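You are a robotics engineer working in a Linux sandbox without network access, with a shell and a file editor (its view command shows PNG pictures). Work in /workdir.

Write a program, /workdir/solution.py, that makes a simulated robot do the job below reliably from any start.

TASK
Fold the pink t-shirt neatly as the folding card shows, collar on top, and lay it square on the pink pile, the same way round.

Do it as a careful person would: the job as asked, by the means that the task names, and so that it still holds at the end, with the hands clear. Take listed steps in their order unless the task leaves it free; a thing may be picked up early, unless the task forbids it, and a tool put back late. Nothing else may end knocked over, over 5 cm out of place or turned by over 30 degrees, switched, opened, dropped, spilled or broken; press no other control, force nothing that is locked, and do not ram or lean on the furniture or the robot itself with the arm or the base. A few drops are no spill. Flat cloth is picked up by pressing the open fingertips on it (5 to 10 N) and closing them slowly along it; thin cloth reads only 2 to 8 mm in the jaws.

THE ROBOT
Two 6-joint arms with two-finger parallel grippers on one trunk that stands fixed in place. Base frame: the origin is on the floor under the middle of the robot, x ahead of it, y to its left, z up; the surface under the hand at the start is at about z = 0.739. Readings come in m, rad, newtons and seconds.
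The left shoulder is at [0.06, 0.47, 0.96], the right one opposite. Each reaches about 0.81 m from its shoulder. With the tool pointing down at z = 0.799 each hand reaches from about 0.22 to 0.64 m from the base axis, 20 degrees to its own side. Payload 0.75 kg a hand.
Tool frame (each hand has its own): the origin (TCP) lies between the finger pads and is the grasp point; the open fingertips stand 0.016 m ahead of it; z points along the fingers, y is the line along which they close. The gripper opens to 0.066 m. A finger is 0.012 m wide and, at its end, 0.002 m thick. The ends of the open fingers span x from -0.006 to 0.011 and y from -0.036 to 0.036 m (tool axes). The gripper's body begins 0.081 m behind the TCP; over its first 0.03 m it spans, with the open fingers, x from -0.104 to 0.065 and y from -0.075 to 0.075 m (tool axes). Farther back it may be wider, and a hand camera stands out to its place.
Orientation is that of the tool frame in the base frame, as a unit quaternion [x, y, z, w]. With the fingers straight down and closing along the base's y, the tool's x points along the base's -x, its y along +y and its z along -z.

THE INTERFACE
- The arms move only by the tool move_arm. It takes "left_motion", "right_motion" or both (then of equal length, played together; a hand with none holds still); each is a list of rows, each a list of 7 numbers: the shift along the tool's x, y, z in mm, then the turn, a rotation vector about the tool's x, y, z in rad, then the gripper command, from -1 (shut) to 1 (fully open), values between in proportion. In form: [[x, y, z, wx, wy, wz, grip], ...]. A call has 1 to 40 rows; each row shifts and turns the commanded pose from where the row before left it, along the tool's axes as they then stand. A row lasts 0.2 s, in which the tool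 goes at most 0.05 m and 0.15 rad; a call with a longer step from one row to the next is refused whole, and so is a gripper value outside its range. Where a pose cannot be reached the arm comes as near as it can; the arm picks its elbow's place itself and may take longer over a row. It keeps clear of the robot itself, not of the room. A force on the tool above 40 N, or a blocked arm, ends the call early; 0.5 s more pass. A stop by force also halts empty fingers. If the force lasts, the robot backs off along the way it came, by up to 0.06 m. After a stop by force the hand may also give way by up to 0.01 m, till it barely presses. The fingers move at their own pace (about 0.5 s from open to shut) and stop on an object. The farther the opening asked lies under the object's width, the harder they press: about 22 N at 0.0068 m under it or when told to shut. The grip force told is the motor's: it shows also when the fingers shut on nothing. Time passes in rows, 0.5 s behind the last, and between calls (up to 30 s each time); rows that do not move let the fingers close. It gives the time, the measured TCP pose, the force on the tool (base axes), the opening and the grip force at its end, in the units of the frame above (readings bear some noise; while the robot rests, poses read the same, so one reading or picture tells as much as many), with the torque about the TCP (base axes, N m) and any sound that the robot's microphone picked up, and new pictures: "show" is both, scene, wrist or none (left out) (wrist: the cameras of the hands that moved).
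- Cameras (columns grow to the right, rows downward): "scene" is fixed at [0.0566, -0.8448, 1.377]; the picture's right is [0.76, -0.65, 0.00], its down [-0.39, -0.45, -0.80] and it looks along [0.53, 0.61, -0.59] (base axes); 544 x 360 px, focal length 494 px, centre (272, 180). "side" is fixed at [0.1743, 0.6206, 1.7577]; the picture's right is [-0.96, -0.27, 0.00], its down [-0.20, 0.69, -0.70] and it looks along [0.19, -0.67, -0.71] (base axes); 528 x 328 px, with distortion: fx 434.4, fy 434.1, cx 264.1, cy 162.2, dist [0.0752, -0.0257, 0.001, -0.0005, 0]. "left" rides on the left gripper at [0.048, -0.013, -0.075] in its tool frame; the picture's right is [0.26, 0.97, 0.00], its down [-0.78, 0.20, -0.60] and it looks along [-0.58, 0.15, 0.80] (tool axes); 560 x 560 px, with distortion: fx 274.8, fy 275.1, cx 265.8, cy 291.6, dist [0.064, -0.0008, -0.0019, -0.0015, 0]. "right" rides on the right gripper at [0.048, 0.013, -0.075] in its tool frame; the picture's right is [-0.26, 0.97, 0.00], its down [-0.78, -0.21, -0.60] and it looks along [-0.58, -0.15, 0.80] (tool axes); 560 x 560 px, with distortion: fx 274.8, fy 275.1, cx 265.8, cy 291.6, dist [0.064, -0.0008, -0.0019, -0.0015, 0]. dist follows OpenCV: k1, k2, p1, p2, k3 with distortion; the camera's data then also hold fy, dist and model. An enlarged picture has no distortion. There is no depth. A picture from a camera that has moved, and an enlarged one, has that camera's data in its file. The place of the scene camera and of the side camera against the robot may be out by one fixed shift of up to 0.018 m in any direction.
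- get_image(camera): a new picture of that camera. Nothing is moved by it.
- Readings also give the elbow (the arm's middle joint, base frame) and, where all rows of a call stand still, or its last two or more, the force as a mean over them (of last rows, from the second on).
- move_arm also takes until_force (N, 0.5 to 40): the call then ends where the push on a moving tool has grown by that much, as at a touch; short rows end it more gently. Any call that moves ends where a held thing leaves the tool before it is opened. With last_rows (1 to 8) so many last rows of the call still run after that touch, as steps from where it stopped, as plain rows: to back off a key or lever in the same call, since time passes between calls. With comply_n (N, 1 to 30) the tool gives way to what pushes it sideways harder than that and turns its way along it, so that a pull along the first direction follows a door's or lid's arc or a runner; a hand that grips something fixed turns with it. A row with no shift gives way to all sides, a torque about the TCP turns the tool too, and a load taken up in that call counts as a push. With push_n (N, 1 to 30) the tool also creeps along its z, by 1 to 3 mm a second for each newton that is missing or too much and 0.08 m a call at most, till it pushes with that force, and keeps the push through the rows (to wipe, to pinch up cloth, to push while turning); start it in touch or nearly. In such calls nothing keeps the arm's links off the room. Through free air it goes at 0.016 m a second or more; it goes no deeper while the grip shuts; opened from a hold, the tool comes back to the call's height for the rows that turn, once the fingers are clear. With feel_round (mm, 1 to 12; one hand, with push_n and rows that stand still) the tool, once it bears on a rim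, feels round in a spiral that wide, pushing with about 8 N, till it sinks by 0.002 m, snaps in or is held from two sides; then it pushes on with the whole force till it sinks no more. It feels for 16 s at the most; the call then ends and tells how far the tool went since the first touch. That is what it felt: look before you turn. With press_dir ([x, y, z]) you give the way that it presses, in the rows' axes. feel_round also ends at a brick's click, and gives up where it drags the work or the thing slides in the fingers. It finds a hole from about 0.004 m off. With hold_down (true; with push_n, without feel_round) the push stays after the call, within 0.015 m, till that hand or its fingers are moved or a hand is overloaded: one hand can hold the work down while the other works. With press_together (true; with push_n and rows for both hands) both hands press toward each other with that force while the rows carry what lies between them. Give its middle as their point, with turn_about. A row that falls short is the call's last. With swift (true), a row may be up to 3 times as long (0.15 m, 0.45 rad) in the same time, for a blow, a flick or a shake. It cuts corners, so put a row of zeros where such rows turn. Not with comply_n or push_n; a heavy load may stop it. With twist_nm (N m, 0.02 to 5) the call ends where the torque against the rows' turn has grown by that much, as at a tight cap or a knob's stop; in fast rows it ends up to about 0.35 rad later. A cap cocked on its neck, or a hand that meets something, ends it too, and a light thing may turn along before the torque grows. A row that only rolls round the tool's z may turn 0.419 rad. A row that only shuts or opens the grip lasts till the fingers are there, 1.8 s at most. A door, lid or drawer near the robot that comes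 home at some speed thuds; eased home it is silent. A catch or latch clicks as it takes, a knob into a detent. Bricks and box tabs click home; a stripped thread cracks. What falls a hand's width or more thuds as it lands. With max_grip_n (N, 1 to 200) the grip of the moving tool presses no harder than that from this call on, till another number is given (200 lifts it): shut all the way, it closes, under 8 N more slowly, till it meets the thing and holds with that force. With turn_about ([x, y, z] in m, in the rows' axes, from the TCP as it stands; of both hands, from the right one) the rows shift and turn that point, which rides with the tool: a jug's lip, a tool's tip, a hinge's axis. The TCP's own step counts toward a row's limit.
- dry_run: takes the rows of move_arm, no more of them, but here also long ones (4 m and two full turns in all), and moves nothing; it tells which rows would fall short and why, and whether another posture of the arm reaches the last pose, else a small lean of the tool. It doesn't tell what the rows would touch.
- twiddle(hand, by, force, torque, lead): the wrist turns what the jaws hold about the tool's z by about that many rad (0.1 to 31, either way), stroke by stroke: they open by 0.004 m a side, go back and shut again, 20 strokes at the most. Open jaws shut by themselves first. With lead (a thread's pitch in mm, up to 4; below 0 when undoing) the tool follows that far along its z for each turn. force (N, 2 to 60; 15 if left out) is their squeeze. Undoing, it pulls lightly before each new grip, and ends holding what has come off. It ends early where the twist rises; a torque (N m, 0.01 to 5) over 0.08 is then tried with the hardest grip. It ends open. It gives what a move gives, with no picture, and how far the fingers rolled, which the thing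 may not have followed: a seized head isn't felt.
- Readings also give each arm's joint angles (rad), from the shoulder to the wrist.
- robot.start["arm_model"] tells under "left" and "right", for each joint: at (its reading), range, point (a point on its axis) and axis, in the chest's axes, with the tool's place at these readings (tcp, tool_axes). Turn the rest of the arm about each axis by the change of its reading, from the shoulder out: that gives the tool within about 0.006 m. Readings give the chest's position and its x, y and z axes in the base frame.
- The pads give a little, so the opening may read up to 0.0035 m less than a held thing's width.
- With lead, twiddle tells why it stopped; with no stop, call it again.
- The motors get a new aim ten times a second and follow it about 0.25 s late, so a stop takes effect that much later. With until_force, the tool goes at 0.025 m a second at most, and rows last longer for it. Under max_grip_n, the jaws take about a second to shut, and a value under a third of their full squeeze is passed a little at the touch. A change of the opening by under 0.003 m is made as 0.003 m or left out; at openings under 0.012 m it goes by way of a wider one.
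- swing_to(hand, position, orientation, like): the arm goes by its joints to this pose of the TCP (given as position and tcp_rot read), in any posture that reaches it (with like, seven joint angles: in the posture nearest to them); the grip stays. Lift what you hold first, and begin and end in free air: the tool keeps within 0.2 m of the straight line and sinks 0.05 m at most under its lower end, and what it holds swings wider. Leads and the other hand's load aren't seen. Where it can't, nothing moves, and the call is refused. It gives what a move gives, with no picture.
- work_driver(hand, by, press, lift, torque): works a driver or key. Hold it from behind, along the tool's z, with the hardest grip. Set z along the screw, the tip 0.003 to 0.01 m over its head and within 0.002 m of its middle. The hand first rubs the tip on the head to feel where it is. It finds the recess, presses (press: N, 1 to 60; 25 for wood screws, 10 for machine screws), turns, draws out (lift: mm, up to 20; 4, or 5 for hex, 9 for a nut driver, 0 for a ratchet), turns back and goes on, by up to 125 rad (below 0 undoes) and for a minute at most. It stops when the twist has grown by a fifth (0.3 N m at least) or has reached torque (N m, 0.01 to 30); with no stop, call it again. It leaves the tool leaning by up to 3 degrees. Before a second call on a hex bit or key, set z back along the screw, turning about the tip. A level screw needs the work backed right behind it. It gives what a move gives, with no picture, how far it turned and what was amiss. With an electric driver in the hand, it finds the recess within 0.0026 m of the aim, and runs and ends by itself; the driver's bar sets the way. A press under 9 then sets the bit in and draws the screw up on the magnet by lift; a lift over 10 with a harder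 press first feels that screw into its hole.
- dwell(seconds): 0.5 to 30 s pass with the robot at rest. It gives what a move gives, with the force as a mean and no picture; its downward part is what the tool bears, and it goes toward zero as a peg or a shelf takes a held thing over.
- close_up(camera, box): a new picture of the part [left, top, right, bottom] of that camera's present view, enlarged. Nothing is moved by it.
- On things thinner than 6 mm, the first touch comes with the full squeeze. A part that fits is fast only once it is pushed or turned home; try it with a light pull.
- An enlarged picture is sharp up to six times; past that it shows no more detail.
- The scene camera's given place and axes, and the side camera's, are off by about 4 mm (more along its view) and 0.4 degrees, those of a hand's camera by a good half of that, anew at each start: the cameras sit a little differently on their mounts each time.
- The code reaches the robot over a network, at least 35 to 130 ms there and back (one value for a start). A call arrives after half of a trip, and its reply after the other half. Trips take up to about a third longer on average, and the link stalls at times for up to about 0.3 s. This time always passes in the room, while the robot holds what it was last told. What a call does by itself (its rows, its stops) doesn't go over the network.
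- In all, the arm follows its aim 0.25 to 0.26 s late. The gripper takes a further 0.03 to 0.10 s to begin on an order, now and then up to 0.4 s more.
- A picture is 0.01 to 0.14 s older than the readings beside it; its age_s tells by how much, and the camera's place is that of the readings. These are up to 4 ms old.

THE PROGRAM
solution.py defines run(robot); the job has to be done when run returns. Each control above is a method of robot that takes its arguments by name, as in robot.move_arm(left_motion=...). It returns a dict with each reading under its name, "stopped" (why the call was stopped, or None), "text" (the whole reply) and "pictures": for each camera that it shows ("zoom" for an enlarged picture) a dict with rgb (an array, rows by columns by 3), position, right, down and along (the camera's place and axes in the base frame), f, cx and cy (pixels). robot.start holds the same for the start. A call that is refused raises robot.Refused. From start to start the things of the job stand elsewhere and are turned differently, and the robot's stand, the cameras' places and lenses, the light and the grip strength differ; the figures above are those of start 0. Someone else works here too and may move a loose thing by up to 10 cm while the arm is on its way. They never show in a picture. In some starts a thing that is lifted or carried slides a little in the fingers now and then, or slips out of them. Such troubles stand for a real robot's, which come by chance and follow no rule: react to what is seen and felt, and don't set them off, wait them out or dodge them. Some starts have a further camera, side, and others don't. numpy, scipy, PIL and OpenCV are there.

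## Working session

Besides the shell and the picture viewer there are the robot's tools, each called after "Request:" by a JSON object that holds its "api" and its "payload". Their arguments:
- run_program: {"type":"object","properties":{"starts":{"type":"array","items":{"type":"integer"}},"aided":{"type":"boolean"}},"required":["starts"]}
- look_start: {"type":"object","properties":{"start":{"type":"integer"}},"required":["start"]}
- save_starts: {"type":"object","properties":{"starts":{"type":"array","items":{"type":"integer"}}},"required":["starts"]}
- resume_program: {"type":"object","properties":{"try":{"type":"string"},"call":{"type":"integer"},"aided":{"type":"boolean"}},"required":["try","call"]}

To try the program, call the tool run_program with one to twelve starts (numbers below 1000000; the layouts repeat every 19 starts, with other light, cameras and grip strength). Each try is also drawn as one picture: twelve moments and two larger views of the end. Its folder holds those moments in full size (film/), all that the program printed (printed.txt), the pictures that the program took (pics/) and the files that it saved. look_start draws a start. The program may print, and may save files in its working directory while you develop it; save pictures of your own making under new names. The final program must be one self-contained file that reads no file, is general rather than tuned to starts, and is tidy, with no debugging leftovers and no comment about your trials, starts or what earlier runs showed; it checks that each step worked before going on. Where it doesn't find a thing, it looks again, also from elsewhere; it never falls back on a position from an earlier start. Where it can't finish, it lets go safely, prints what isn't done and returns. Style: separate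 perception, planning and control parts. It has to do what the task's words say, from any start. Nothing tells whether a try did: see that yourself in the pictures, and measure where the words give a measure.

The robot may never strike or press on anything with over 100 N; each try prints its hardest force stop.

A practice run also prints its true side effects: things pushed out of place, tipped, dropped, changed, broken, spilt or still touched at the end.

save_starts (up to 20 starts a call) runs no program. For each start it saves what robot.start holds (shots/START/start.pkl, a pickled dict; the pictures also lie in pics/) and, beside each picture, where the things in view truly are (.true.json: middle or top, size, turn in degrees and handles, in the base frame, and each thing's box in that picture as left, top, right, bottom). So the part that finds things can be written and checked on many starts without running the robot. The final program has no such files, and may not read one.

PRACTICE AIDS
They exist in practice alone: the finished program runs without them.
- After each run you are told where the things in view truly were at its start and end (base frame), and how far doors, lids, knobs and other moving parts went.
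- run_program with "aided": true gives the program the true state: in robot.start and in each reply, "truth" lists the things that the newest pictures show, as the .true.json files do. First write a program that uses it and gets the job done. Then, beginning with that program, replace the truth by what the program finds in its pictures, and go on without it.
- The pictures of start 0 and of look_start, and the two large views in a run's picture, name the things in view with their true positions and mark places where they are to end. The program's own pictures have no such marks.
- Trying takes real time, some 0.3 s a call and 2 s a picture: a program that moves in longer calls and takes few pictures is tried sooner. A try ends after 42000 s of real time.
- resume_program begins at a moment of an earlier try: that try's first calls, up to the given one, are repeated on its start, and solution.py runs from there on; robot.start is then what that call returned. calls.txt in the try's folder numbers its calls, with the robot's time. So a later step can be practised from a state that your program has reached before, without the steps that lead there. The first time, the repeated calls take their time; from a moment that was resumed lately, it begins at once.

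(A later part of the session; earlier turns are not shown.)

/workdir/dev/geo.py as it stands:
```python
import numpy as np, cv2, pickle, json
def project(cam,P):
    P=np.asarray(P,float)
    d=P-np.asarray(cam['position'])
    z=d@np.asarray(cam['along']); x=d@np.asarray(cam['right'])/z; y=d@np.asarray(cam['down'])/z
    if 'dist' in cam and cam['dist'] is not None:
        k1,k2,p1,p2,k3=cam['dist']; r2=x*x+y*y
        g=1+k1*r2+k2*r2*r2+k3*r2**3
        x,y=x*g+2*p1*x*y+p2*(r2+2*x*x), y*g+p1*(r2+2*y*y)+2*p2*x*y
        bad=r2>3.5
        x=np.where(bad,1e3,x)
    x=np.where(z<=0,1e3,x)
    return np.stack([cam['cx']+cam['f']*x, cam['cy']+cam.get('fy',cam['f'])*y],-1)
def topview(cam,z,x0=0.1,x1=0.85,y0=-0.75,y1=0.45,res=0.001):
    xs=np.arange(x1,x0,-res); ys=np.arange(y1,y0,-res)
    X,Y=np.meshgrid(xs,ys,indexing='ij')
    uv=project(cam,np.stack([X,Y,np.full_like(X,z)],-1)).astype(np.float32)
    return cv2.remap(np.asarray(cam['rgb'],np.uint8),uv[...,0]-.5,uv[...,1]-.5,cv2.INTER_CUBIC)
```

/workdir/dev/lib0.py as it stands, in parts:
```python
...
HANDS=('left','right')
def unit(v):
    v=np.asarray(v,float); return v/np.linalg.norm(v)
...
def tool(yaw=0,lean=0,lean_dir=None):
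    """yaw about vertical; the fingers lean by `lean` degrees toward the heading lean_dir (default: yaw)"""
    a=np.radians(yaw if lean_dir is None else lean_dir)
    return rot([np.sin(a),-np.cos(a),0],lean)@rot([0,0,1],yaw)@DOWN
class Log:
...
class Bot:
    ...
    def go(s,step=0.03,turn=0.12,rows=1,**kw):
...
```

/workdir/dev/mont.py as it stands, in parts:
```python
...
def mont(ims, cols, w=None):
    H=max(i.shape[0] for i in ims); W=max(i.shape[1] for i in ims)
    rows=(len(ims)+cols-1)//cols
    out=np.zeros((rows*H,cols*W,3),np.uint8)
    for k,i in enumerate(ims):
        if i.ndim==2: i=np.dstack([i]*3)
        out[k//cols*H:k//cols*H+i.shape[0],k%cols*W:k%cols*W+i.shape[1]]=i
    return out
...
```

View /tmp/m.png

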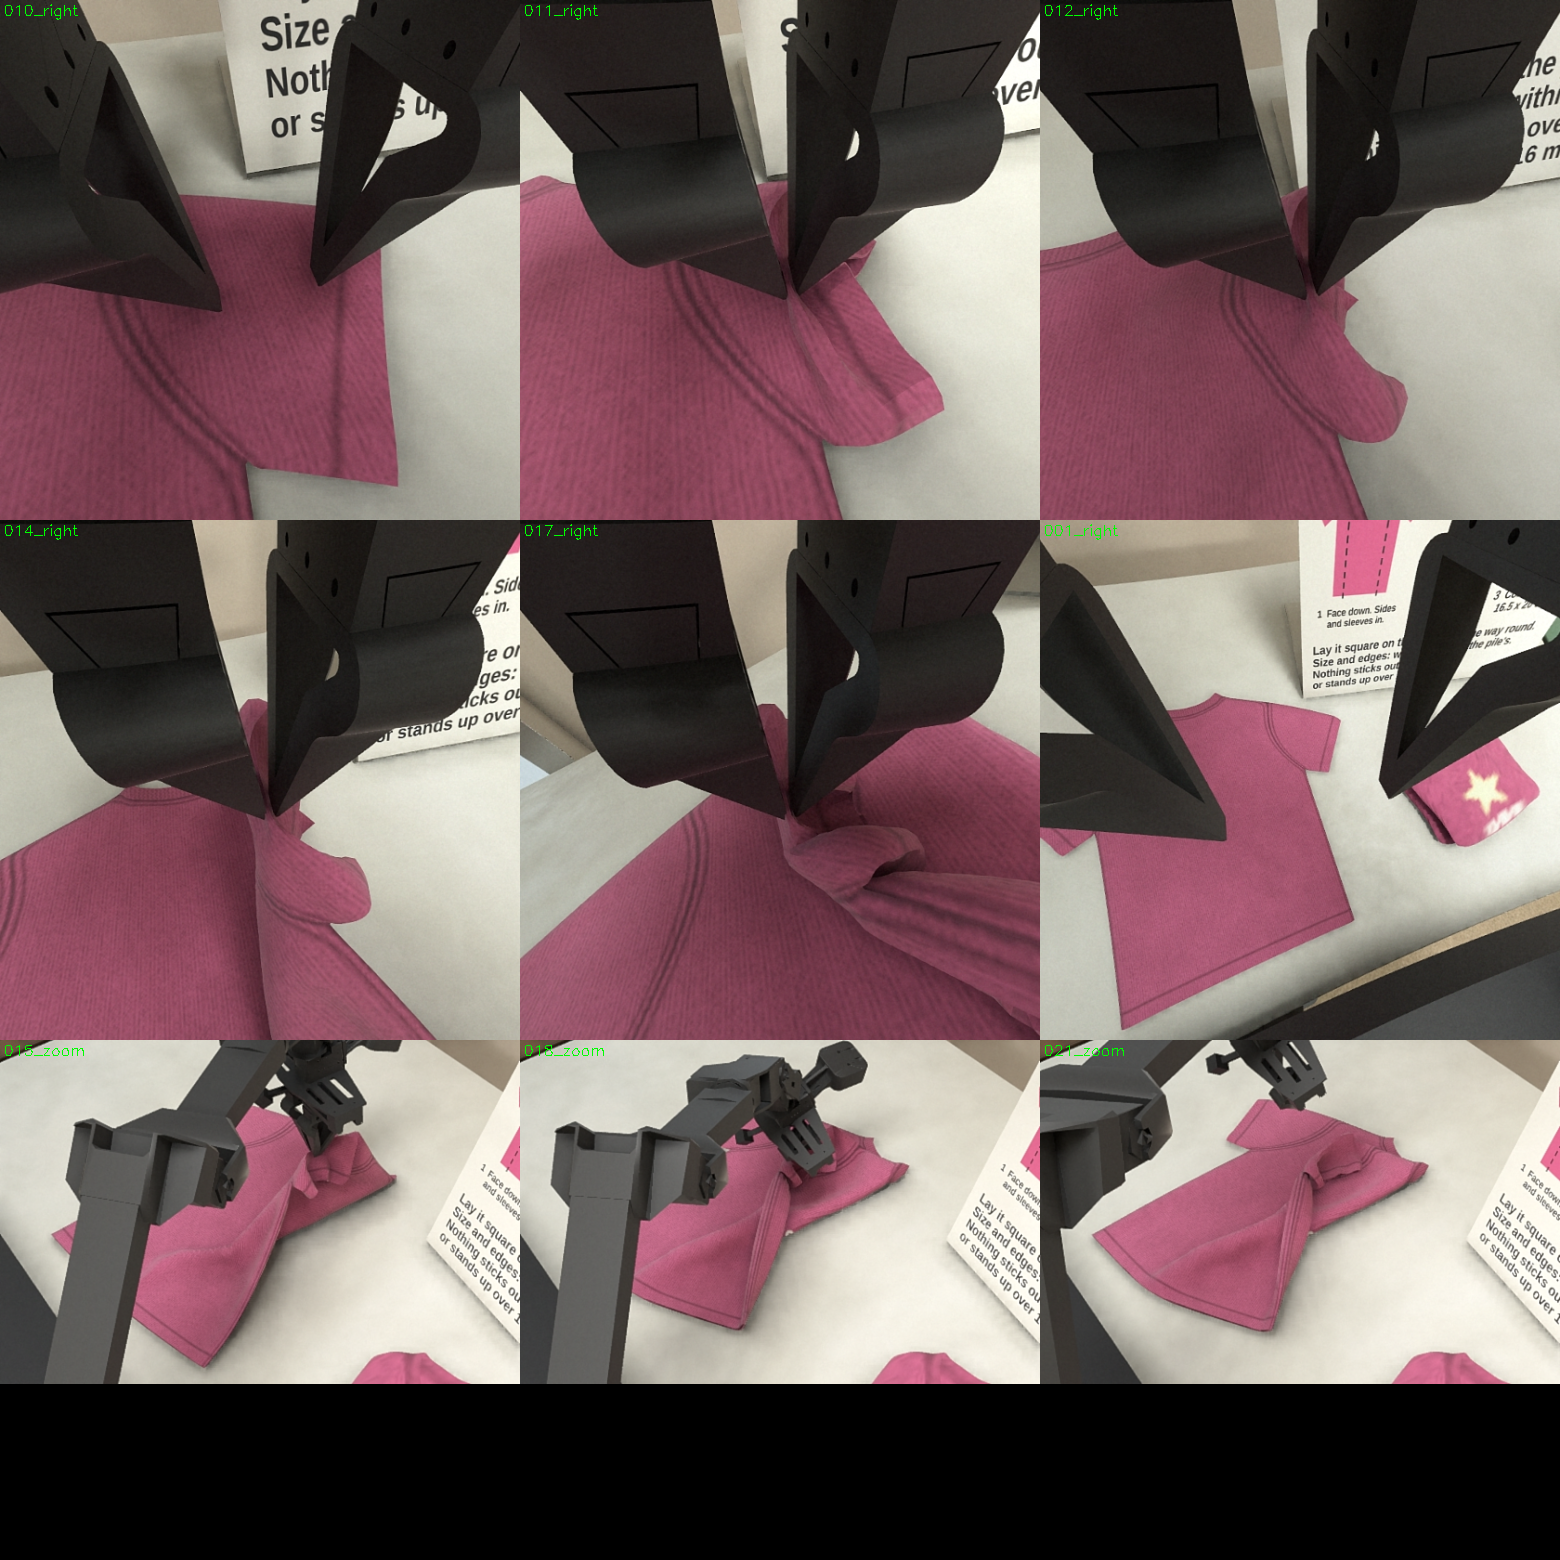

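```bash
cd /workdir; cat > dev/kin.py <<'E'
import numpy as np
from scipy.spatial.transform import Rotation as Rot
def rodrigues(a,t):
    K=np.array([[0,-a[2],a[1]],[a[2],0,-a[0]],[-a[1],a[0],0]])
    return np.eye(3)+np.sin(t)*K+(1-np.cos(t))*K@K
class Chain:
    def __init__(s,start,hand):
        m=start['arm_model'][hand]
        s.idx=[i for i,a in enumerate(m['axis']) if np.linalg.norm(a)>0.5]
        c=np.array(start['chest position'])
        s.at=np.array(m['at'])[s.idx]; s.lim=np.array(m['range'])[s.idx]
        s.pt=np.array(m['point'])[s.idx]+c
        s.ax=np.array(m['axis'])[s.idx]; s.ax/=np.linalg.norm(s.ax,axis=1)[:,None]
        s.tcp=np.array(m['tcp'])+c
        s.R0=Rot.from_matrix(np.array(m['tool_axes']).T).as_matrix()
    def fk(s,q,full=False):
        R=np.eye(3); t=np.zeros(3); P=[];A=[]
        for p,a,d in zip(s.pt,s.ax,q-s.at):
            P.append(R@p+t); A.append(R@a)
            Q=rodrigues(a,d); t=t+R@(p-Q@p); R=R@Q
        if full: return R@s.tcp+t,R@s.R0,np.array(P),np.array(A)
        return R@s.tcp+t,R@s.R0
    def ik(s,p,R,q,n=60):
        q=np.array(q,float)
        for _ in range(n):
            x,Q,P,A=s.fk(q,True)
            e=np.r_[p-x,0.2*Rot.from_matrix(R@Q.T).as_rotvec()]
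            if np.linalg.norm(e)<1e-4: break
            J=np.vstack([np.cross(A,x-P).T,0.2*A.T])
            d=J.T@np.linalg.solve(J@J.T+1e-4*np.eye(6),e)
            q=np.clip(q+d*min(1,0.3/np.abs(d).max()),s.lim[:,0],s.lim[:,1])
        return q,np.linalg.norm(e)
E
cat > /tmp/a.py <<'E'
import sys; sys.path.insert(0,'dev')
from geo import *; from kin import *
np.set_printoptions(precision=4,suppress=True,linewidth=200)
d=pickle.load(open('shots/14/start.pkl','rb'))
for h in ['left','right']:
    c=Chain(d,h); print(h); [print(x) for x in c.fk(np.zeros(6),True)]
def load(f):
    out=[]
    with open(f,'rb') as fh:
        while True:
            try: out.append(pickle.load(fh))
            except EOFError: return out
L=load('runs/002_start14/log.pkl')
for n,kw,r in L:
    if 'right_position' in r:
        q=np.array(r['right_joint angles'])[c.idx]; p,R=c.fk(q)
        print((p-r['right_position'])*1000,np.degrees(Rot.from_matrix(R@Rot.from_quat(r['right_tcp_rot']).as_matrix().T).as_rotvec()))
print(L[3][2].keys())
for s in range(20):
    d=pickle.load(open(f'shots/{s}/start.pkl','rb'))
    o=[]
    for h in ['left','right']:
        cam=d['pictures'][h]; R=Rot.from_quat(d[h+'_tcp_rot']).as_matrix()
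        o+=[R.T@(cam['position']-d[h+'_position']),R.T@cam['along'],cam['f'],cam['rgb'].shape[0]]
    print(s,*o,d['chest position'],d['arm_model']['left']['point'][1])
E
python3 /tmp/a.py
```

```text
left
[0.1195 0.4702 1.7598]
[[ 1.      0.0008 -0.0009]
 [-0.0008  1.      0.    ]
 [ 0.0009 -0.      1.    ]]
[[0.06   0.4701 0.912 ]
 [0.06   0.4701 0.96  ]
 [0.1195 0.4701 1.26  ]
 [0.1195 0.4701 1.46  ]
 [0.1195 0.4701 1.5601]
 [0.1195 0.4701 1.6648]]
[[ 0.      0.     -1.    ]
 [ 0.      1.      0.    ]
 [ 0.      1.     -0.    ]
 [ 0.0001 -0.     -1.    ]
 [ 0.      1.     -0.    ]
 [ 0.0001  0.     -1.    ]]
right
[ 0.1194 -0.4699  1.7597]
[[ 1.     -0.0008 -0.0009]
 [ 0.0008  1.     -0.    ]
 [ 0.0009  0.      1.    ]]
[[ 0.06   -0.4699  0.9119]
 [ 0.06   -0.4699  0.96  ]
 [ 0.1196 -0.4699  1.2601]
 [ 0.1196 -0.4698  1.46  ]
 [ 0.1196 -0.4699  1.56  ]
 [ 0.1195 -0.4699  1.6647]]
[[ 0.      0.      1.    ]
 [-0.0001  1.      0.    ]
 [-0.0001  1.     -0.    ]
 [-0.0001 -0.      1.    ]
 [-0.      1.      0.    ]
 [-0.0001  0.      1.    ]]
[ 0.0203 -0.0609 -0.2731] [-0.0843  0.0158 -0.0425]
[-0.3903  0.2582  0.063 ] [-0.112   0.0085 -0.0508]
[-0.1015  0.4118 -0.3223] [0.1124 0.0745 0.0691]
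[-0.1015  0.4118 -0.3223] [0.1124 0.0745 0.0691]
[ 0.22   -0.2181  0.3941] [ 0.0504 -0.225  -0.0164]
[ 0.0976 -0.5146 -0.0517] [-0.0787 -0.0035 -0.0454]
[ 0.0586 -0.4127  0.1449] [0.0033 0.0436 0.0602]
[-0.295  -0.4084 -0.4556] [-0.0265  0.0931 -0.0593]
[ 0.1625 -0.2335  0.2019] [-0.0015  0.0416 -0.0636]
[-0.0944 -0.3642 -0.404 ] [-0.0905 -0.0098 -0.0673]
[-0.0426 -0.2749 -0.1991] [-0.0362  0.0039 -0.0676]
[-0.2611  0.1418 -0.0596] [0.0387 0.069  0.0391]
[-0.29    0.4146  0.2179] [ 0.0251  0.0287 -0.1339]
[ 0.5936 -0.1288  1.0098] [-0.047  -0.0729 -0.0936]
[ 0.6759 -0.0061  0.5968] [ 0.0515 -0.1179  0.0185]
[-0.2197  0.5909  0.0639] [-0.0097 -0.0394  0.1083]
[ 0.1035 -0.0765  0.4171] [ 0.0268  0.015  -0.0269]
[-0.1101  0.5665  0.207 ] [-0.0309 -0.0493  0.0264]
dict_keys(['stopped', 'text', 'clock', 'left_position', 'left_tcp_rot', 'left_contact_force', 'left_mean force', 'left_wrist_torque', 'left_opening', 'left_grasp_force', 'left_joint angles', 'left_elbow', 'right_position', 'right_tcp_rot', 'right_contact_force', 'right_mean force', 'right_wrist_torque', 'right_opening', 'right_grasp_force', 'right_joint angles', 'right_elbow', "left joints allow a turn about the tool's z of", "right joints allow a turn about the tool's z of", 'chest position', 'chest axes', 'truth', 'pictures'])
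0 [ 0.0471 -0.0118 -0.0744] [-0.5752  0.1533  0.8036] 274.8 560 [ 0.0483  0.0128 -0.0754] [-0.5766 -0.1511  0.803 ] 274.8 560 [0.0001, -0.0001, 0.96] [0.06, 0.47, 0.0]
1 [ 0.0473 -0.0117 -0.0744] [-0.5782  0.1518  0.8018] 274.8 560 [ 0.0478  0.0127 -0.0754] [-0.5771 -0.1537  0.8021] 274.8 560 [0.0002, -0.0001, 0.9601] [0.06, 0.47, 0.0]
2 [ 0.0472 -0.0117 -0.0744] [-0.5773  0.1537  0.802 ] 274.8 560 [ 0.0481  0.0125 -0.0754] [-0.5768 -0.1529  0.8024] 274.8 560 [-0.0001, -0.0, 0.96] [0.06, 0.47, 0.0]
3 [ 0.0473 -0.0116 -0.0744] [-0.5764  0.1525  0.8027] 274.8 560 [ 0.0485  0.0126 -0.0754] [-0.577  -0.1535  0.8022] 274.8 560 [0.0001, -0.0, 0.96] [0.06, 0.47, 0.0]
4 [ 0.047  -0.0116 -0.0745] [-0.5759  0.1514  0.8034] 274.8 560 [ 0.0483  0.0125 -0.0756] [-0.577  -0.1531  0.8023] 274.8 560 [0.0001, 0.0001, 0.9601] [0.06, 0.47, 0.0]
5 [ 0.0473 -0.0118 -0.0743] [-0.5755  0.1532  0.8032] 274.8 560 [ 0.0481  0.013  -0.0753] [-0.5758 -0.1532  0.8032] 274.8 560 [-0.0001, 0.0002, 0.9602] [0.06, 0.47, 0.0]
6 [ 0.0472 -0.012  -0.0741] [-0.5774  0.1527  0.8021] 274.8 560 [ 0.0479  0.0126 -0.0752] [-0.576  -0.1538  0.8029] 274.8 560 [0.0001, 0.0, 0.96] [0.06, 0.47, 0.0]
7 [ 0.0473 -0.0116 -0.0745] [-0.5778  0.1531  0.8016] 274.8 560 [ 0.0485  0.0128 -0.0754] [-0.5769 -0.1527  0.8023] 274.8 560 [0.0, 0.0, 0.96] [0.06, 0.47, 0.0]
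8 [ 0.0472 -0.0119 -0.0746] [-0.5779  0.151   0.802 ] 274.8 560 [ 0.0482  0.0124 -0.075 ] [-0.5778 -0.1537  0.8016] 274.8 560 [0.0, -0.0002, 0.9598] [0.06, 0.47, 0.0]
9 [ 0.0475 -0.0117 -0.0746] [-0.5757  0.1527  0.8033] 274.8 560 [ 0.048   0.0126 -0.0752] [-0.576  -0.1535  0.803 ] 274.8 560 [-0.0001, -0.0001, 0.9599] [0.06, 0.47, 0.0]
10 [ 0.0471 -0.0121 -0.0744] [-0.577   0.1534  0.8022] 274.8 560 [ 0.0481  0.0126 -0.0755] [-0.5783 -0.1524  0.8016] 274.8 560 [-0.0001, -0.0, 0.9599] [0.06, 0.47, 0.0]
11 [ 0.0469 -0.0118 -0.0744] [-0.5751  0.1523  0.8038] 274.8 560 [ 0.048   0.0124 -0.0754] [-0.5757 -0.1518  0.8034] 274.8 560 [0.0001, -0.0001, 0.96] [0.06, 0.47, 0.0]
12 [ 0.0471 -0.0118 -0.0745] [-0.5766  0.1533  0.8025] 274.8 560 [ 0.0484  0.0128 -0.0756] [-0.5768 -0.1536  0.8023] 274.8 560 [-0.0, -0.0, 0.96] [0.06, 0.47, 0.0]
13 [ 0.0474 -0.0119 -0.0745] [-0.5764  0.153   0.8027] 274.8 560 [ 0.0481  0.0127 -0.0751] [-0.5762 -0.1545  0.8026] 274.8 560 [0.0, -0.0001, 0.9598] [0.06, 0.47, 0.0]
14 [ 0.0471 -0.0119 -0.0745] [-0.5787  0.1519  0.8012] 274.8 560 [ 0.0483  0.0127 -0.0755] [-0.5777 -0.1532  0.8017] 274.8 560 [-0.0, 0.0001, 0.96] [0.06, 0.47, 0.0]
15 [ 0.0472 -0.0122 -0.0739] [-0.5765  0.1515  0.8029] 274.8 560 [ 0.0483  0.0126 -0.0756] [-0.5762 -0.1545  0.8027] 274.8 560 [0.0, 0.0, 0.9599] [0.06, 0.47, 0.0]
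16 [ 0.047  -0.0115 -0.0746] [-0.5766  0.1516  0.8027] 274.8 560 [ 0.0481  0.0127 -0.0755] [-0.5758 -0.1538  0.8029] 274.8 560 [0.0, -0.0, 0.96] [0.06, 0.47, 0.0]
17 [ 0.047  -0.0119 -0.0744] [-0.5766  0.1547  0.8022] 274.8 560 [ 0.0483  0.0126 -0.0756] [-0.5775 -0.1519  0.8021] 274.8 560 [0.0, 0.0, 0.9601] [0.06, 0.47, 0.0]
18 [ 0.0471 -0.0117 -0.0744] [-0.576   0.1535  0.8029] 274.8 560 [ 0.048   0.0125 -0.0754] [-0.5751 -0.1518  0.8039] 274.8 560 [0.0001, -0.0002, 0.96] [0.06, 0.47, 0.0]
19 [ 0.047  -0.0112 -0.0749] [-0.5762  0.1514  0.8032] 274.8 560 [ 0.0482  0.0129 -0.0755] [-0.577  -0.1536  0.8022] 274.8 560 [-0.0, -0.0001, 0.9601] [0.06, 0.47, 0.0]
```

```bash
cd /workdir; cat > dev/e2.py <<'E'
def run(robot):
    robot=Log(robot); b=Bot(robot)
    T=[t for t in robot.start['truth'] if t['name']=='pink t-shirt'][0]
    C=np.array(T['own_corners']); cen=np.array(T['centre'])
    rng=np.random.default_rng(1)
    park={'left':([0.33,0.50,1.05],tool(0,0),0.066),'right':([0.33,-0.50,1.05],tool(0,0),0.066)}
    b.go(left=park['left'],right=([0.2,-0.2,1.1],tool(45,0),None),show='scene')
    robot.get_image(camera='side')
    cam=b.last['pictures']['scene']
    d=np.vstack([C,T['neck']])-cam['position']
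    uv=np.c_[d@cam['right'],d@cam['down']]/(d@cam['along'])[:,None]*cam['f']+[cam['cx'],cam['cy']]
    lo=np.maximum(uv.min(0)-20,0); hi=np.minimum(uv.max(0)+20,[544,360])
    robot.close_up(camera='scene',box=[int(x) for x in (*lo,*hi)])
    b.go(right=park['right'],step=0.045)
    for h in HANDS:
        ch=Chain(robot.start,h); sg=1 if h=='left' else -1
        n=0
        while n<20:
            p=np.array([rng.uniform(0.24,0.55),sg*rng.uniform(-0.12,0.28),rng.uniform(0.88,1.08)])
            if p[1]<-0.12 and p[0]>0.46: continue
            tgt=cen+np.r_[rng.uniform(-0.17,0.1),rng.uniform(-0.15,0.15),0]
            z=unit(tgt-p); lean=np.degrees(np.arccos(-z[2]))
            if lean>45: continue
            R=tool(rng.uniform(-70,70)-sg*20,lean,np.degrees(np.arctan2(z[1],z[0])))
            q=np.array(b.last[h+'_joint angles'])[ch.idx]; ok=True
            w=Rot.from_matrix(b.R[h].T@R).as_rotvec()
            for t in np.linspace(0.2,1,5):
                q,e=ch.ik(b.p[h]+t*(p-b.p[h]),b.R[h]@Rot.from_rotvec(w*t).as_matrix(),q)
                if e>1e-3 or q[2]<0.5 or q[4]<0.3: ok=False;break
            if not ok: continue
            b.go(**{h:(p,R,None)},step=0.045,turn=0.14)
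            b.go(**{h:(p,R,None)},show='wrist'); n+=1
        b.go(**{h:([b.p[h][0],b.p[h][1],1.02],None,None)})
        b.go(**{h:park[h]},step=0.045)
E
cat dev/lib0.py dev/kin.py dev/e2.py > solution.py
```

```text
(no output)
```

Request:
{"api": "run_program", "payload": {"starts": [14,8,17,10], "aided": true}}

```text
start 14: the program ran to its end; ended at 134 s after 88 calls; force stops 0; side effects: none; picture: runs/003_start14/film.png
truly, at the start (base frame, m): pink t-shirt middle [0.431, -0.045, 0.736], its own corners (two of the hem, then the upper outer ends) [[0.232, -0.204, 0.736], [0.22, 0.097, 0.736], [0.522, 0.189, 0.737], [0.541, -0.271, 0.737]], the middle of its top edge [0.611, -0.038, 0.735], 100% lying open; folded pink t-shirt middle [0.388, -0.437, 0.764], turned -74.0 degrees; folded pink t-shirt middle [0.391, -0.427, 0.744], turned -76.0 degrees
truly, at the end (base frame, m): pink t-shirt middle [0.431, -0.045, 0.736], its own corners (two of the hem, then the upper outer ends) [[0.232, -0.204, 0.736], [0.22, 0.097, 0.736], [0.522, 0.189, 0.737], [0.541, -0.271, 0.737]], the middle of its top edge [0.611, -0.038, 0.735], 100% lying open; folded pink t-shirt middle [0.388, -0.437, 0.764], turned -74.0 degrees; folded pink t-shirt middle [0.391, -0.427, 0.744], turned -76.0 degrees; label feeder middle [0.352, 0.749, 0.771], turned -88.0 degrees; folding card middle [0.66, -0.445, 0.866], turned -95.0 degrees
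     right err mm [-1.4  1.7 -9.4] deg [-0.7  1.  -0.1]
[73] move_arm real 1.2 clock 108.9 | r p[0.2676, -0.0285, 0.9449] F[-1.4, -7.9, 0.0] o0.066 g0.1 
     right err mm [ 0.6 -0.3 -0.5] deg [-0.6  0.   0.5]
[74] move_arm real 1.0 clock 109.7 | r p[0.2679, -0.0283, 0.9448] F[-0.6, -7.7, 0.1] o0.066 g0.1 
     right err mm [ 0.9 -0.1 -0.6] deg [-0.7 -0.1  0.3]
[75] move_arm real 1.8 clock 112.3 | r p[0.4042, -0.2356, 1.0262] F[-6.6, -2.1, -1.4] o0.066 g0.0 
     right err mm [-2.8 -0.5 -0.5] deg [-0.4 -0.  -0.3]
[76] move_arm real 1.0 clock 113.0 | r p[0.4039, -0.2349, 1.0271] F[-5.8, -1.4, -1.3] o0.066 g0.1 
     right err mm [-3.1  0.2  0.4] deg [-0.   0.2 -0.2]
[77] move_arm real 1.4 clock 115.2 | r p[0.2786, -0.012, 1.0673] F[-1.9, -7.1, -1.9] o0.066 g0.2 
     right err mm [-1.9 -1.4 -1.6] deg [-0.3 -0.1  0.3]
[78] move_arm real 0.9 clock 116.0 | r p[0.2797, -0.0117, 1.0683] F[-1.2, -7.2, -1.9] o0.066 g0.1 
     right err mm [-0.8 -1.1 -0.6] deg [-0.4 -0.4  0. ]
[79] move_arm real 2.4 clock 119.8 | r p[0.4153, -0.1933, 0.9814] F[-7.1, -3.7, -1.0] o0.066 g0.1 
     right err mm [-2.9  2.1  1. ] deg [ 0.3  0.2 -0.4]
[80] move_arm real 1.1 clock 120.6 | r p[0.4156, -0.1937, 0.9809] F[-8.5, -4.7, -2.4] o0.066 g0.1 
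     right err mm [-2.6  1.7  0.5] deg [ 0.1  0.2 -0.2]
[81] move_arm real 1.4 clock 122.8 | r p[0.2703, -0.2128, 0.9833] F[4.1, 1.8, 0.5] o0.066 g0.1 
     right err mm [ 2.4  0.8 -0.3] deg [-0.1 -0.1  0.5]
[82] move_arm real 0.9 clock 123.5 | r p[0.27, -0.213, 0.9837] F[4.6, 1.6, 0.1] o0.066 g0.1 
     right err mm [2.1 0.6 0.1] deg [ 0.  -0.1  0.2]
[83] move_arm real 1.6 clock 126.1 | r p[0.408, -0.0284, 1.0527] F[-6.4, -8.6, -5.0] o0.066 g0.1 
     right err mm [-0.1 -1.1 -0.5] deg [-0.2  0.3 -0.7]
[84] move_arm real 1.1 clock 126.9 | r p[0.4089, -0.0288, 1.0534] F[-7.3, -11.4, -4.5] o0.066 g0.1 
     right err mm [ 0.8 -1.5  0.2] deg [-0.5  0.1 -0.6]
[85] move_arm real 1.3 clock 128.9 | r p[0.3236, -0.2711, 0.9591] F[4.3, 2.6, 0.5] o0.066 g0.1 
     right err mm [-0.7  3.6  1. ] deg [-0.1  0.1  0.2]
[86] move_arm real 1.0 clock 129.7 | r p[0.3226, -0.2706, 0.9591] F[4.4, 2.4, 0.8] o0.066 g0.0 
     right err mm [-1.7  4.1  1. ] deg [0.2 0.2 0. ]
[87] move_arm real 0.8 clock 130.9 | r p[0.3202, -0.273, 1.0143] F[0.5, 0.1, -3.6] o0.066 g0.1 
     right err mm [-4.1  1.7 -5.7] deg [0.  0.6 0.4]
[88] move_arm real 1.8 clock 133.6 | r p[0.325, -0.497, 1.0479] F[-4.0, 0.4, -3.6] o0.066 g0.0 
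     right err mm [-5.   3.  -2.1] deg [0.9 0.1 0.5]

start 8: the program ran to its end; ended at 133 s after 88 calls; force stops 0; side effects: none; picture: runs/003_start8/film.png
truly, at the start (base frame, m): pink t-shirt middle [0.471, 0.095, 0.747], its own corners (two of the hem, then the upper outer ends) [[0.258, -0.044, 0.746], [0.275, 0.257, 0.747], [0.585, 0.319, 0.747], [0.559, -0.141, 0.748]], the middle of its top edge [0.651, 0.084, 0.746], 100% lying open; folded pink t-shirt middle [0.409, -0.335, 0.775], turned -98.0 degrees; folded pink t-shirt middle [0.414, -0.331, 0.754], turned -101.0 degrees
truly, at the end (base frame, m): pink t-shirt middle [0.471, 0.095, 0.747], its own corners (two of the hem, then the upper outer ends) [[0.258, -0.044, 0.746], [0.275, 0.257, 0.747], [0.585, 0.319, 0.747], [0.559, -0.141, 0.748]], the middle of its top edge [0.651, 0.084, 0.746], 100% lying open; folded pink t-shirt middle [0.409, -0.335, 0.775], turned -98.0 degrees; folded pink t-shirt middle [0.414, -0.331, 0.754], turned -101.0 degrees; label feeder middle [0.405, 0.798, 0.782], turned -88.0 degrees
6 g0.3 
     right err mm [-3.1 -0.1 -1.1] deg [-0.   0.2 -0.1]
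[73] move_arm real 1.8 clock 110.1 | r p[0.2834, -0.196, 1.0141] F[3.2, 2.6, 1.1] o0.066 g0.0 
     right err mm [ 1.4  0.7 -1. ] deg [ 0.1 -0.2 -0.1]
[74] move_arm real 1.0 clock 110.9 | r p[0.2831, -0.1968, 1.0143] F[3.6, 3.9, 0.6] o0.066 g0.0 
     right err mm [ 1.1 -0.1 -0.8] deg [ 0.1 -0.2 -0.2]
[75] move_arm real 1.3 clock 112.8 | r p[0.45, -0.0966, 1.0564] F[-6.7, -4.4, -2.0] o0.066 g0.1 
     right err mm [-5.  -1.2 -1.1] deg [ 0.1  0.5 -0.2]
[76] move_arm real 1.0 clock 113.6 | r p[0.451, -0.0961, 1.0573] F[-7.5, -5.0, -2.7] o0.066 g0.1 
     right err mm [-4.  -0.7 -0.2] deg [ 0.1  0.5 -0.2]
[77] move_arm real 1.6 clock 115.9 | r p[0.3463, -0.124, 1.0207] F[6.6, 4.2, 0.7] o0.066 g0.1 
     right err mm [ 4.2 -1.2 -5. ] deg [-0.4  0.7 -0.7]
[78] move_arm real 1.1 clock 116.7 | r p[0.3459, -0.124, 1.0203] F[6.7, 3.7, 1.1] o0.066 g0.1 
     right err mm [ 3.8 -1.2 -5.4] deg [-0.3  0.5 -0.5]
[79] move_arm real 0.8 clock 118.0 | r p[0.4154, -0.1955, 0.9798] F[-6.3, -1.4, 0.0] o0.066 g0.1 
     right err mm [-2.8 -0.1 -0.6] deg [ 0.   0.2 -0.4]
[80] move_arm real 1.0 clock 118.8 | r p[0.4152, -0.195, 0.9801] F[-6.2, -2.5, -0.8] o0.066 g0.1 
     right err mm [-3.   0.4 -0.3] deg [ 0.1  0.5 -0.2]
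[81] move_arm real 1.6 clock 121.2 | r p[0.3916, 0.037, 0.9652] F[-4.2, -9.0, -0.8] o0.066 g0.0 
     right err mm [-2.3 -0.4 -1.7] deg [0.  0.5 0.5]
[82] move_arm real 0.9 clock 122.1 | r p[0.3924, 0.0368, 0.966] F[-4.8, -9.6, -1.7] o0.066 g0.0 
     right err mm [-1.5 -0.6 -0.9] deg [-0.1  0.3  0.2]
[83] move_arm real 1.4 clock 124.5 | r p[0.4083, -0.0254, 1.045] F[5.7, 7.7, 1.7] o0.066 g0.1 
     right err mm [ 0.2  1.9 -8.2] deg [-0.5  0.8 -0.1]
[84] move_arm real 1.0 clock 125.3 | r p[0.4083, -0.0252, 1.0451] F[5.4, 8.4, 1.8] o0.066 g0.1 
     right err mm [ 0.2  2.1 -8.1] deg [-0.4  0.7 -0.1]
[85] move_arm real 2.4 clock 128.8 | r p[0.4012, -0.1985, 1.0548] F[5.0, 3.5, 0.7] o0.066 g0.1 
     right err mm [-1.4  1.2 -3.4] deg [-0.1  0.3  0.6]
[86] move_arm real 1.1 clock 129.6 | r p[0.401, -0.1984, 1.0547] F[5.4, 4.1, 0.6] o0.066 g0.0 
     right err mm [-1.6  1.3 -3.5] deg [-0.   0.2  0.6]
[87] move_arm real 0.7 clock 130.7 | r p[0.4005, -0.1988, 1.0252] F[-0.4, 0.4, 2.6] o0.066 g0.0 
     right err mm [-2.1  0.9  5.2] deg [ 0.6 -0.3  0.1]
[88] move_arm real 1.3 clock 132.8 | r p[0.3277, -0.4976, 1.04] F[0.1, 1.0, -2.7] o0.066 g0.0 
     right err mm [ -2.3   2.4 -10. ] deg [ 1.7  0.9 -0.1]

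start 17: the program ran to its end; ended at 145 s after 88 calls; force stops 0; side effects: none; picture: runs/003_start17/film.png
truly, at the start (base frame, m): pink t-shirt middle [0.508, -0.069, 0.736], its own corners (two of the hem, then the upper outer ends) [[0.299, -0.214, 0.736], [0.307, 0.087, 0.736], [0.615, 0.159, 0.737], [0.603, -0.302, 0.737]], the middle of its top edge [0.688, -0.073, 0.735], 100% lying open; folded pink t-shirt middle [0.413, -0.388, 0.764], turned -109.0 degrees; folded pink t-shirt middle [0.416, -0.386, 0.744], turned -112.0 degrees
truly, at the end (base frame, m): pink t-shirt middle [0.508, -0.069, 0.736], its own corners (two of the hem, then the upper outer ends) [[0.299, -0.214, 0.736], [0.307, 0.087, 0.736], [0.615, 0.159, 0.737], [0.603, -0.302, 0.737]], the middle of its top edge [0.688, -0.073, 0.735], 100% lying open; folded pink t-shirt middle [0.413, -0.388, 0.764], turned -109.0 degrees; folded pink t-shirt middle [0.416, -0.386, 0.744], turned -112.0 degrees; label feeder middle [0.47, 0.733, 0.771], turned -91.0 degrees; folding card middle [0.724, -0.493, 0.866], turned -93.0 degrees
m [ 1.4 -1.6  1. ] deg [ 0.4  0.2 -0.7]
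[73] move_arm real 1.3 clock 120.7 | r p[0.3262, -0.2709, 0.9581] F[3.4, 3.8, 0.9] o0.0659 g0.1 
     right err mm [1.9 3.8 0. ] deg [ 0.  -0.3  0.1]
[74] move_arm real 1.0 clock 121.5 | r p[0.3247, -0.271, 0.9575] F[3.3, 5.0, 0.4] o0.0659 g0.0 
     right err mm [ 0.4  3.7 -0.6] deg [ 0.4 -0.3  0. ]
[75] move_arm real 1.8 clock 124.3 | r p[0.3449, -0.16, 0.9236] F[-3.1, -4.9, -0.5] o0.0659 g0.0 
     right err mm [ 0.5 -4.3 -0.1] deg [ 0.1 -0.4  0.1]
[76] move_arm real 1.0 clock 125.1 | r p[0.3453, -0.1589, 0.9233] F[-3.1, -3.9, -0.7] o0.0659 g0.0 
     right err mm [ 0.9 -3.2 -0.4] deg [ 0.3 -0.2 -0.1]
[77] move_arm real 0.9 clock 126.5 | r p[0.2519, -0.1896, 1.0619] F[0.2, 0.4, -3.1] o0.0659 g0.0 
     right err mm [ 1.  -1.5 -8.2] deg [-0.1  0.1 -0.8]
[78] move_arm real 0.9 clock 127.4 | r p[0.252, -0.1904, 1.0625] F[1.1, -0.8, -2.4] o0.0659 g0.1 
     right err mm [ 1.1 -2.3 -7.6] deg [-0.3  0.1 -1. ]
[79] move_arm real 1.8 clock 130.3 | r p[0.4209, -0.0796, 0.8894] F[-9.8, -7.1, -1.3] o0.0659 g0.2 
     right err mm [-1.9  1.3  1.9] deg [ 0.  -0.3 -0.1]
[80] move_arm real 0.9 clock 131.1 | r p[0.421, -0.0793, 0.8892] F[-10.7, -8.3, -0.5] o0.0659 g0.1 
     right err mm [-1.8  1.6  1.7] deg [ 0.1 -0.1 -0.1]
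[81] move_arm real 2.1 clock 134.1 | r p[0.4278, -0.0924, 0.9635] F[6.5, 5.8, 0.0] o0.0659 g0.1 
     right err mm [ 2.  -0.4 -5.5] deg [0.  0.4 0.3]
[82] move_arm real 0.9 clock 134.9 | r p[0.4279, -0.0928, 0.9632] F[6.0, 6.1, 0.3] o0.0659 g0.0 
     right err mm [ 2.1 -0.8 -5.8] deg [-0.   0.2  0.2]
[83] move_arm real 1.7 clock 137.7 | r p[0.3356, -0.1118, 0.9509] F[4.4, 5.7, -1.3] o0.0659 g0.0 
     right err mm [ 3.7  0.  -3.5] deg [-0.   0.2 -1. ]
[84] move_arm real 0.9 clock 138.5 | r p[0.3353, -0.1128, 0.9509] F[4.0, 4.6, -1.1] o0.0659 g0.0 
     right err mm [ 3.4 -1.  -3.5] deg [-0.1  0.1 -1. ]
[85] move_arm real 1.0 clock 140.1 | r p[0.433, -0.2095, 1.0667] F[-6.7, -1.5, -2.9] o0.0659 g0.1 
     right err mm [-2.8 -1.6  0.1] deg [ 0.1  0.2 -0.4]
[86] move_arm real 1.0 clock 140.9 | r p[0.433, -0.2087, 1.0675] F[-6.9, -1.5, -2.8] o0.0659 g0.1 
     right err mm [-2.8 -0.8  0.9] deg [ 0.4  0.2 -0.2]
[87] move_arm real 0.7 clock 141.9 | r p[0.4357, -0.2077, 1.0261] F[0.5, 0.2, 3.3] o0.0659 g0.0 
     right err mm [-0.1  0.2  6.1] deg [ 0.7 -0.5 -0. ]
[88] move_arm real 1.7 clock 144.5 | r p[0.3316, -0.4986, 1.0453] F[5.1, -0.4, 1.5] o0.0659 g0.1 
     right err mm [ 1.6  1.4 -4.7] deg [ 1.7 -0.3  0.6]

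start 10: the program ran to its end; ended at 137 s after 88 calls; force stops 0; side effects: none; picture: runs/003_start10/film.png
truly, at the start (base frame, m): pink t-shirt middle [0.406, 0.042, 0.751], its own corners (two of the hem, then the upper outer ends) [[0.203, -0.111, 0.751], [0.199, 0.19, 0.752], [0.504, 0.274, 0.752], [0.51, -0.187, 0.752]], the middle of its top edge [0.586, 0.045, 0.751], 100% lying open; folded pink t-shirt middle [0.379, -0.407, 0.78], turned -87.0 degrees; folded pink t-shirt middle [0.385, -0.401, 0.759], turned -90.0 degrees
truly, at the end (base frame, m): pink t-shirt middle [0.406, 0.042, 0.751], its own corners (two of the hem, then the upper outer ends) [[0.203, -0.111, 0.751], [0.199, 0.19, 0.752], [0.504, 0.274, 0.752], [0.51, -0.187, 0.752]], the middle of its top edge [0.586, 0.045, 0.751], 100% lying open; folded pink t-shirt middle [0.379, -0.407, 0.78], turned -87.0 degrees; folded pink t-shirt middle [0.385, -0.401, 0.759], turned -90.0 degrees; label feeder middle [0.385, 0.762, 0.787], turned -90.0 degrees; folding card middle [0.698, -0.46, 0.882], turned -88.0 degrees
66 g0.1 
     right err mm [-0.7 -0.7 -7.5] deg [-0.1  1.  -0.1]
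[73] move_arm real 1.4 clock 112.8 | r p[0.274, -0.0576, 1.0392] F[-3.5, -4.1, -1.8] o0.066 g0.0 
     right err mm [-0.4 -3.1 -2.2] deg [-0.2 -0.  -0.3]
[74] move_arm real 1.1 clock 113.7 | r p[0.2742, -0.0576, 1.039] F[-3.5, -4.7, -2.2] o0.066 g0.0 
     right err mm [-0.2 -3.1 -2.4] deg [-0.1 -0.2 -0.3]
[75] move_arm real 1.1 clock 115.5 | r p[0.3033, -0.1307, 1.0428] F[3.7, 5.5, 1.5] o0.066 g0.0 
     right err mm [ 1.   2.  -1.1] deg [ 0.2 -0.1 -0.3]
[76] move_arm real 0.9 clock 116.3 | r p[0.3033, -0.1316, 1.0428] F[3.4, 4.9, 0.8] o0.066 g0.1 
     right err mm [ 1.   1.1 -1.1] deg [-0.1 -0.3 -0.4]
[77] move_arm real 1.5 clock 118.8 | r p[0.4355, -0.055, 1.0567] F[-6.9, -5.5, -3.9] o0.066 g0.1 
     right err mm [-2.9 -2.  -0.7] deg [-0.4 -0.2  0.3]
[78] move_arm real 1.0 clock 119.6 | r p[0.4353, -0.0544, 1.0573] F[-8.4, -4.6, -3.0] o0.066 g0.1 
     right err mm [-3.1 -1.4 -0.1] deg [-0.3 -0.1  0.3]
[79] move_arm real 1.4 clock 121.9 | r p[0.3431, -0.1631, 0.8931] F[0.7, 0.1, 1.4] o0.066 g0.0 
     right err mm [5.4 4.7 6. ] deg [ 0.4 -0.7 -0.2]
[80] move_arm real 0.9 clock 122.7 | r p[0.3427, -0.1636, 0.8927] F[0.9, -0.1, 1.9] o0.066 g0.0 
     right err mm [5.  4.2 5.6] deg [ 0.5 -0.6  0.1]
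[81] move_arm real 1.4 clock 125.1 | r p[0.3429, -0.0098, 1.0385] F[-5.4, -6.9, -3.2] o0.066 g0.2 
     right err mm [-0.6 -2.3 -0.2] deg [ 0.  -0.3  0.3]
[82] move_arm real 1.1 clock 126.0 | r p[0.3439, -0.0095, 1.0385] F[-6.5, -7.6, -3.3] o0.066 g0.0 
     right err mm [ 0.4 -2.  -0.2] deg [-0.2 -0.5  0.1]
[83] move_arm real 0.9 clock 127.4 | r p[0.3282, -0.1444, 1.0633] F[4.7, 4.5, 2.6] o0.066 g0.1 
     right err mm [ 3.9  1.6 -1.9] deg [-0.6 -0.1 -0.1]
[84] move_arm real 0.9 clock 128.3 | r p[0.3268, -0.1443, 1.0634] F[5.8, 4.4, 1.5] o0.066 g0.0 
     right err mm [ 2.5  1.7 -1.8] deg [-0.3  0.2 -0. ]
[85] move_arm real 2.1 clock 131.8 | r p[0.3612, -0.2203, 0.945] F[0.3, 0.4, 2.5] o0.066 g0.0 
     right err mm [1.3 2.9 3.5] deg [ 0.3 -0.7 -0.1]
[86] move_arm real 1.1 clock 132.6 | r p[0.3611, -0.2201, 0.945] F[0.9, 1.3, 3.2] o0.066 g0.1 
     right err mm [1.2 3.1 3.5] deg [ 0.6 -0.9  0.1]
[87] move_arm real 0.8 clock 133.8 | r p[0.3579, -0.2212, 1.0132] F[-0.8, 0.6, -3.7] o0.066 g0.2 
     right err mm [-2.   2.  -6.8] deg [0.3 0.6 0.1]
[88] move_arm real 2.2 clock 137.2 | r p[0.3275, -0.4966, 1.0459] F[-4.8, 0.8, -3.0] o0.066 g0.1 
     right err mm [-2.5  3.4 -4.1] deg [ 1.4 -0.2  0.5]
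```

```bash
cd /workdir; ls -la --time-style=full-iso runs/003*/printed.txt; cat >> dev/geo.py <<'E'
def load(f):
    out=[]
    with open(f,'rb') as fh:
        while True:
            try: out.append(pickle.load(fh))
            except EOFError: return out
E
cat > /tmp/a.py <<'E'
import sys; sys.path.insert(0,'dev')
from geo import *; from mont import mont
ims=[]
for s in [14,8]:
    L=load(f'runs/003_start{s}/log.pkl')
    T=L[0][2]['truth'][0]; C=np.array(T['own_corners'])
    cam=L[3][2]['pictures']['zoom']; print(cam['rgb'].shape)
    o=(C[0]+C[1])/2; v=C[1]-C[0]; v[2]=0; v/=np.linalg.norm(v); u=np.array([v[1],-v[0],0])
    U,V=np.meshgrid(np.arange(0.45,-0.05,-0.0007),np.arange(0.28,-0.28,-0.0007),indexing='ij')
    uv=project(cam,o+U[...,None]*u+V[...,None]*v).astype(np.float32)
    im=cv2.remap(cam['rgb'],uv[...,0]-.5,uv[...,1]-.5,cv2.INTER_CUBIC)
    f=im.astype(float); m=((f[...,0]-f[...,1])/(f.sum(-1)+1)>0.13).astype(np.uint8)
    c=max(cv2.findContours(m,cv2.RETR_EXTERNAL,cv2.CHAIN_APPROX_NONE)[0],key=cv2.contourArea)
    p=cv2.approxPolyDP(c,2.5,True)[:,0]
    print(np.round(np.c_[450-p[:,1]*.7,280-p[:,0]*.7]).tolist())
    print(np.round(np.c_[(C-o)@u,(C-o)@v]*1000).tolist(), (T['neck']-o)@u)
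    ims.append(im[:,:,::-1])
cv2.imwrite('/tmp/a.png',mont(ims,2))
E
python3 /tmp/a.py
```

```text
-rw-r--r-- 1 agent agent 13160 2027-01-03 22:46:45.607170011 +0000 runs/003_start10/printed.txt
-rw-r--r-- 1 agent agent 13163 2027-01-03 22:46:44.233636804 +0000 runs/003_start14/printed.txt
-rw-r--r-- 1 agent agent 13274 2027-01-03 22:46:48.667169441 +0000 runs/003_start17/printed.txt
-rw-r--r-- 1 agent agent 13150 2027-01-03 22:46:43.187041564 +0000 runs/003_start8/printed.txt
(360, 544, 3)
[[295.0, -242.0], [304.0, -232.0], [331.0, -185.0], [351.0, -146.0], [377.0, -79.0], [391.0, -60.0], [381.0, -42.0], [376.0, -22.0], [378.0, 10.0], [384.0, 29.0], [390.0, 37.0], [376.0, 55.0], [344.0, 133.0], [300.0, 211.0], [289.0, 222.0], [286.0, 222.0], [236.0, 190.0], [216.0, 180.0], [213.0, 172.0], [227.0, 140.0], [224.0, 136.0], [-1.0, 135.0], [-1.0, -158.0], [30.0, -160.0], [225.0, -160.0], [227.0, -162.0], [214.0, -190.0], [214.0, -196.0], [279.0, -239.0], [290.0, -244.0]]
[[-0.0, -151.0], [0.0, 151.0], [305.0, 231.0], [306.0, -230.0]] 0.38531185705357013
(360, 544, 3)
[[320.0, 253.0], [312.0, 256.0], [262.0, 223.0], [239.0, 211.0], [236.0, 206.0], [251.0, 171.0], [250.0, 167.0], [50.0, 164.0], [44.0, 150.0], [44.0, 118.0], [37.0, 108.0], [32.0, 80.0], [24.0, 59.0], [18.0, 53.0], [19.0, -136.0], [248.0, -136.0], [250.0, -138.0], [236.0, -167.0], [236.0, -172.0], [314.0, -222.0], [325.0, -213.0], [372.0, -130.0], [404.0, -52.0], [418.0, -34.0], [408.0, -14.0], [404.0, 8.0], [406.0, 41.0], [411.0, 57.0], [418.0, 67.0], [405.0, 84.0], [378.0, 152.0], [353.0, 202.0], [331.0, 241.0]]
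[[0.0, -151.0], [0.0, 151.0], [306.0, 230.0], [306.0, -231.0]] 0.3851569643863592
```

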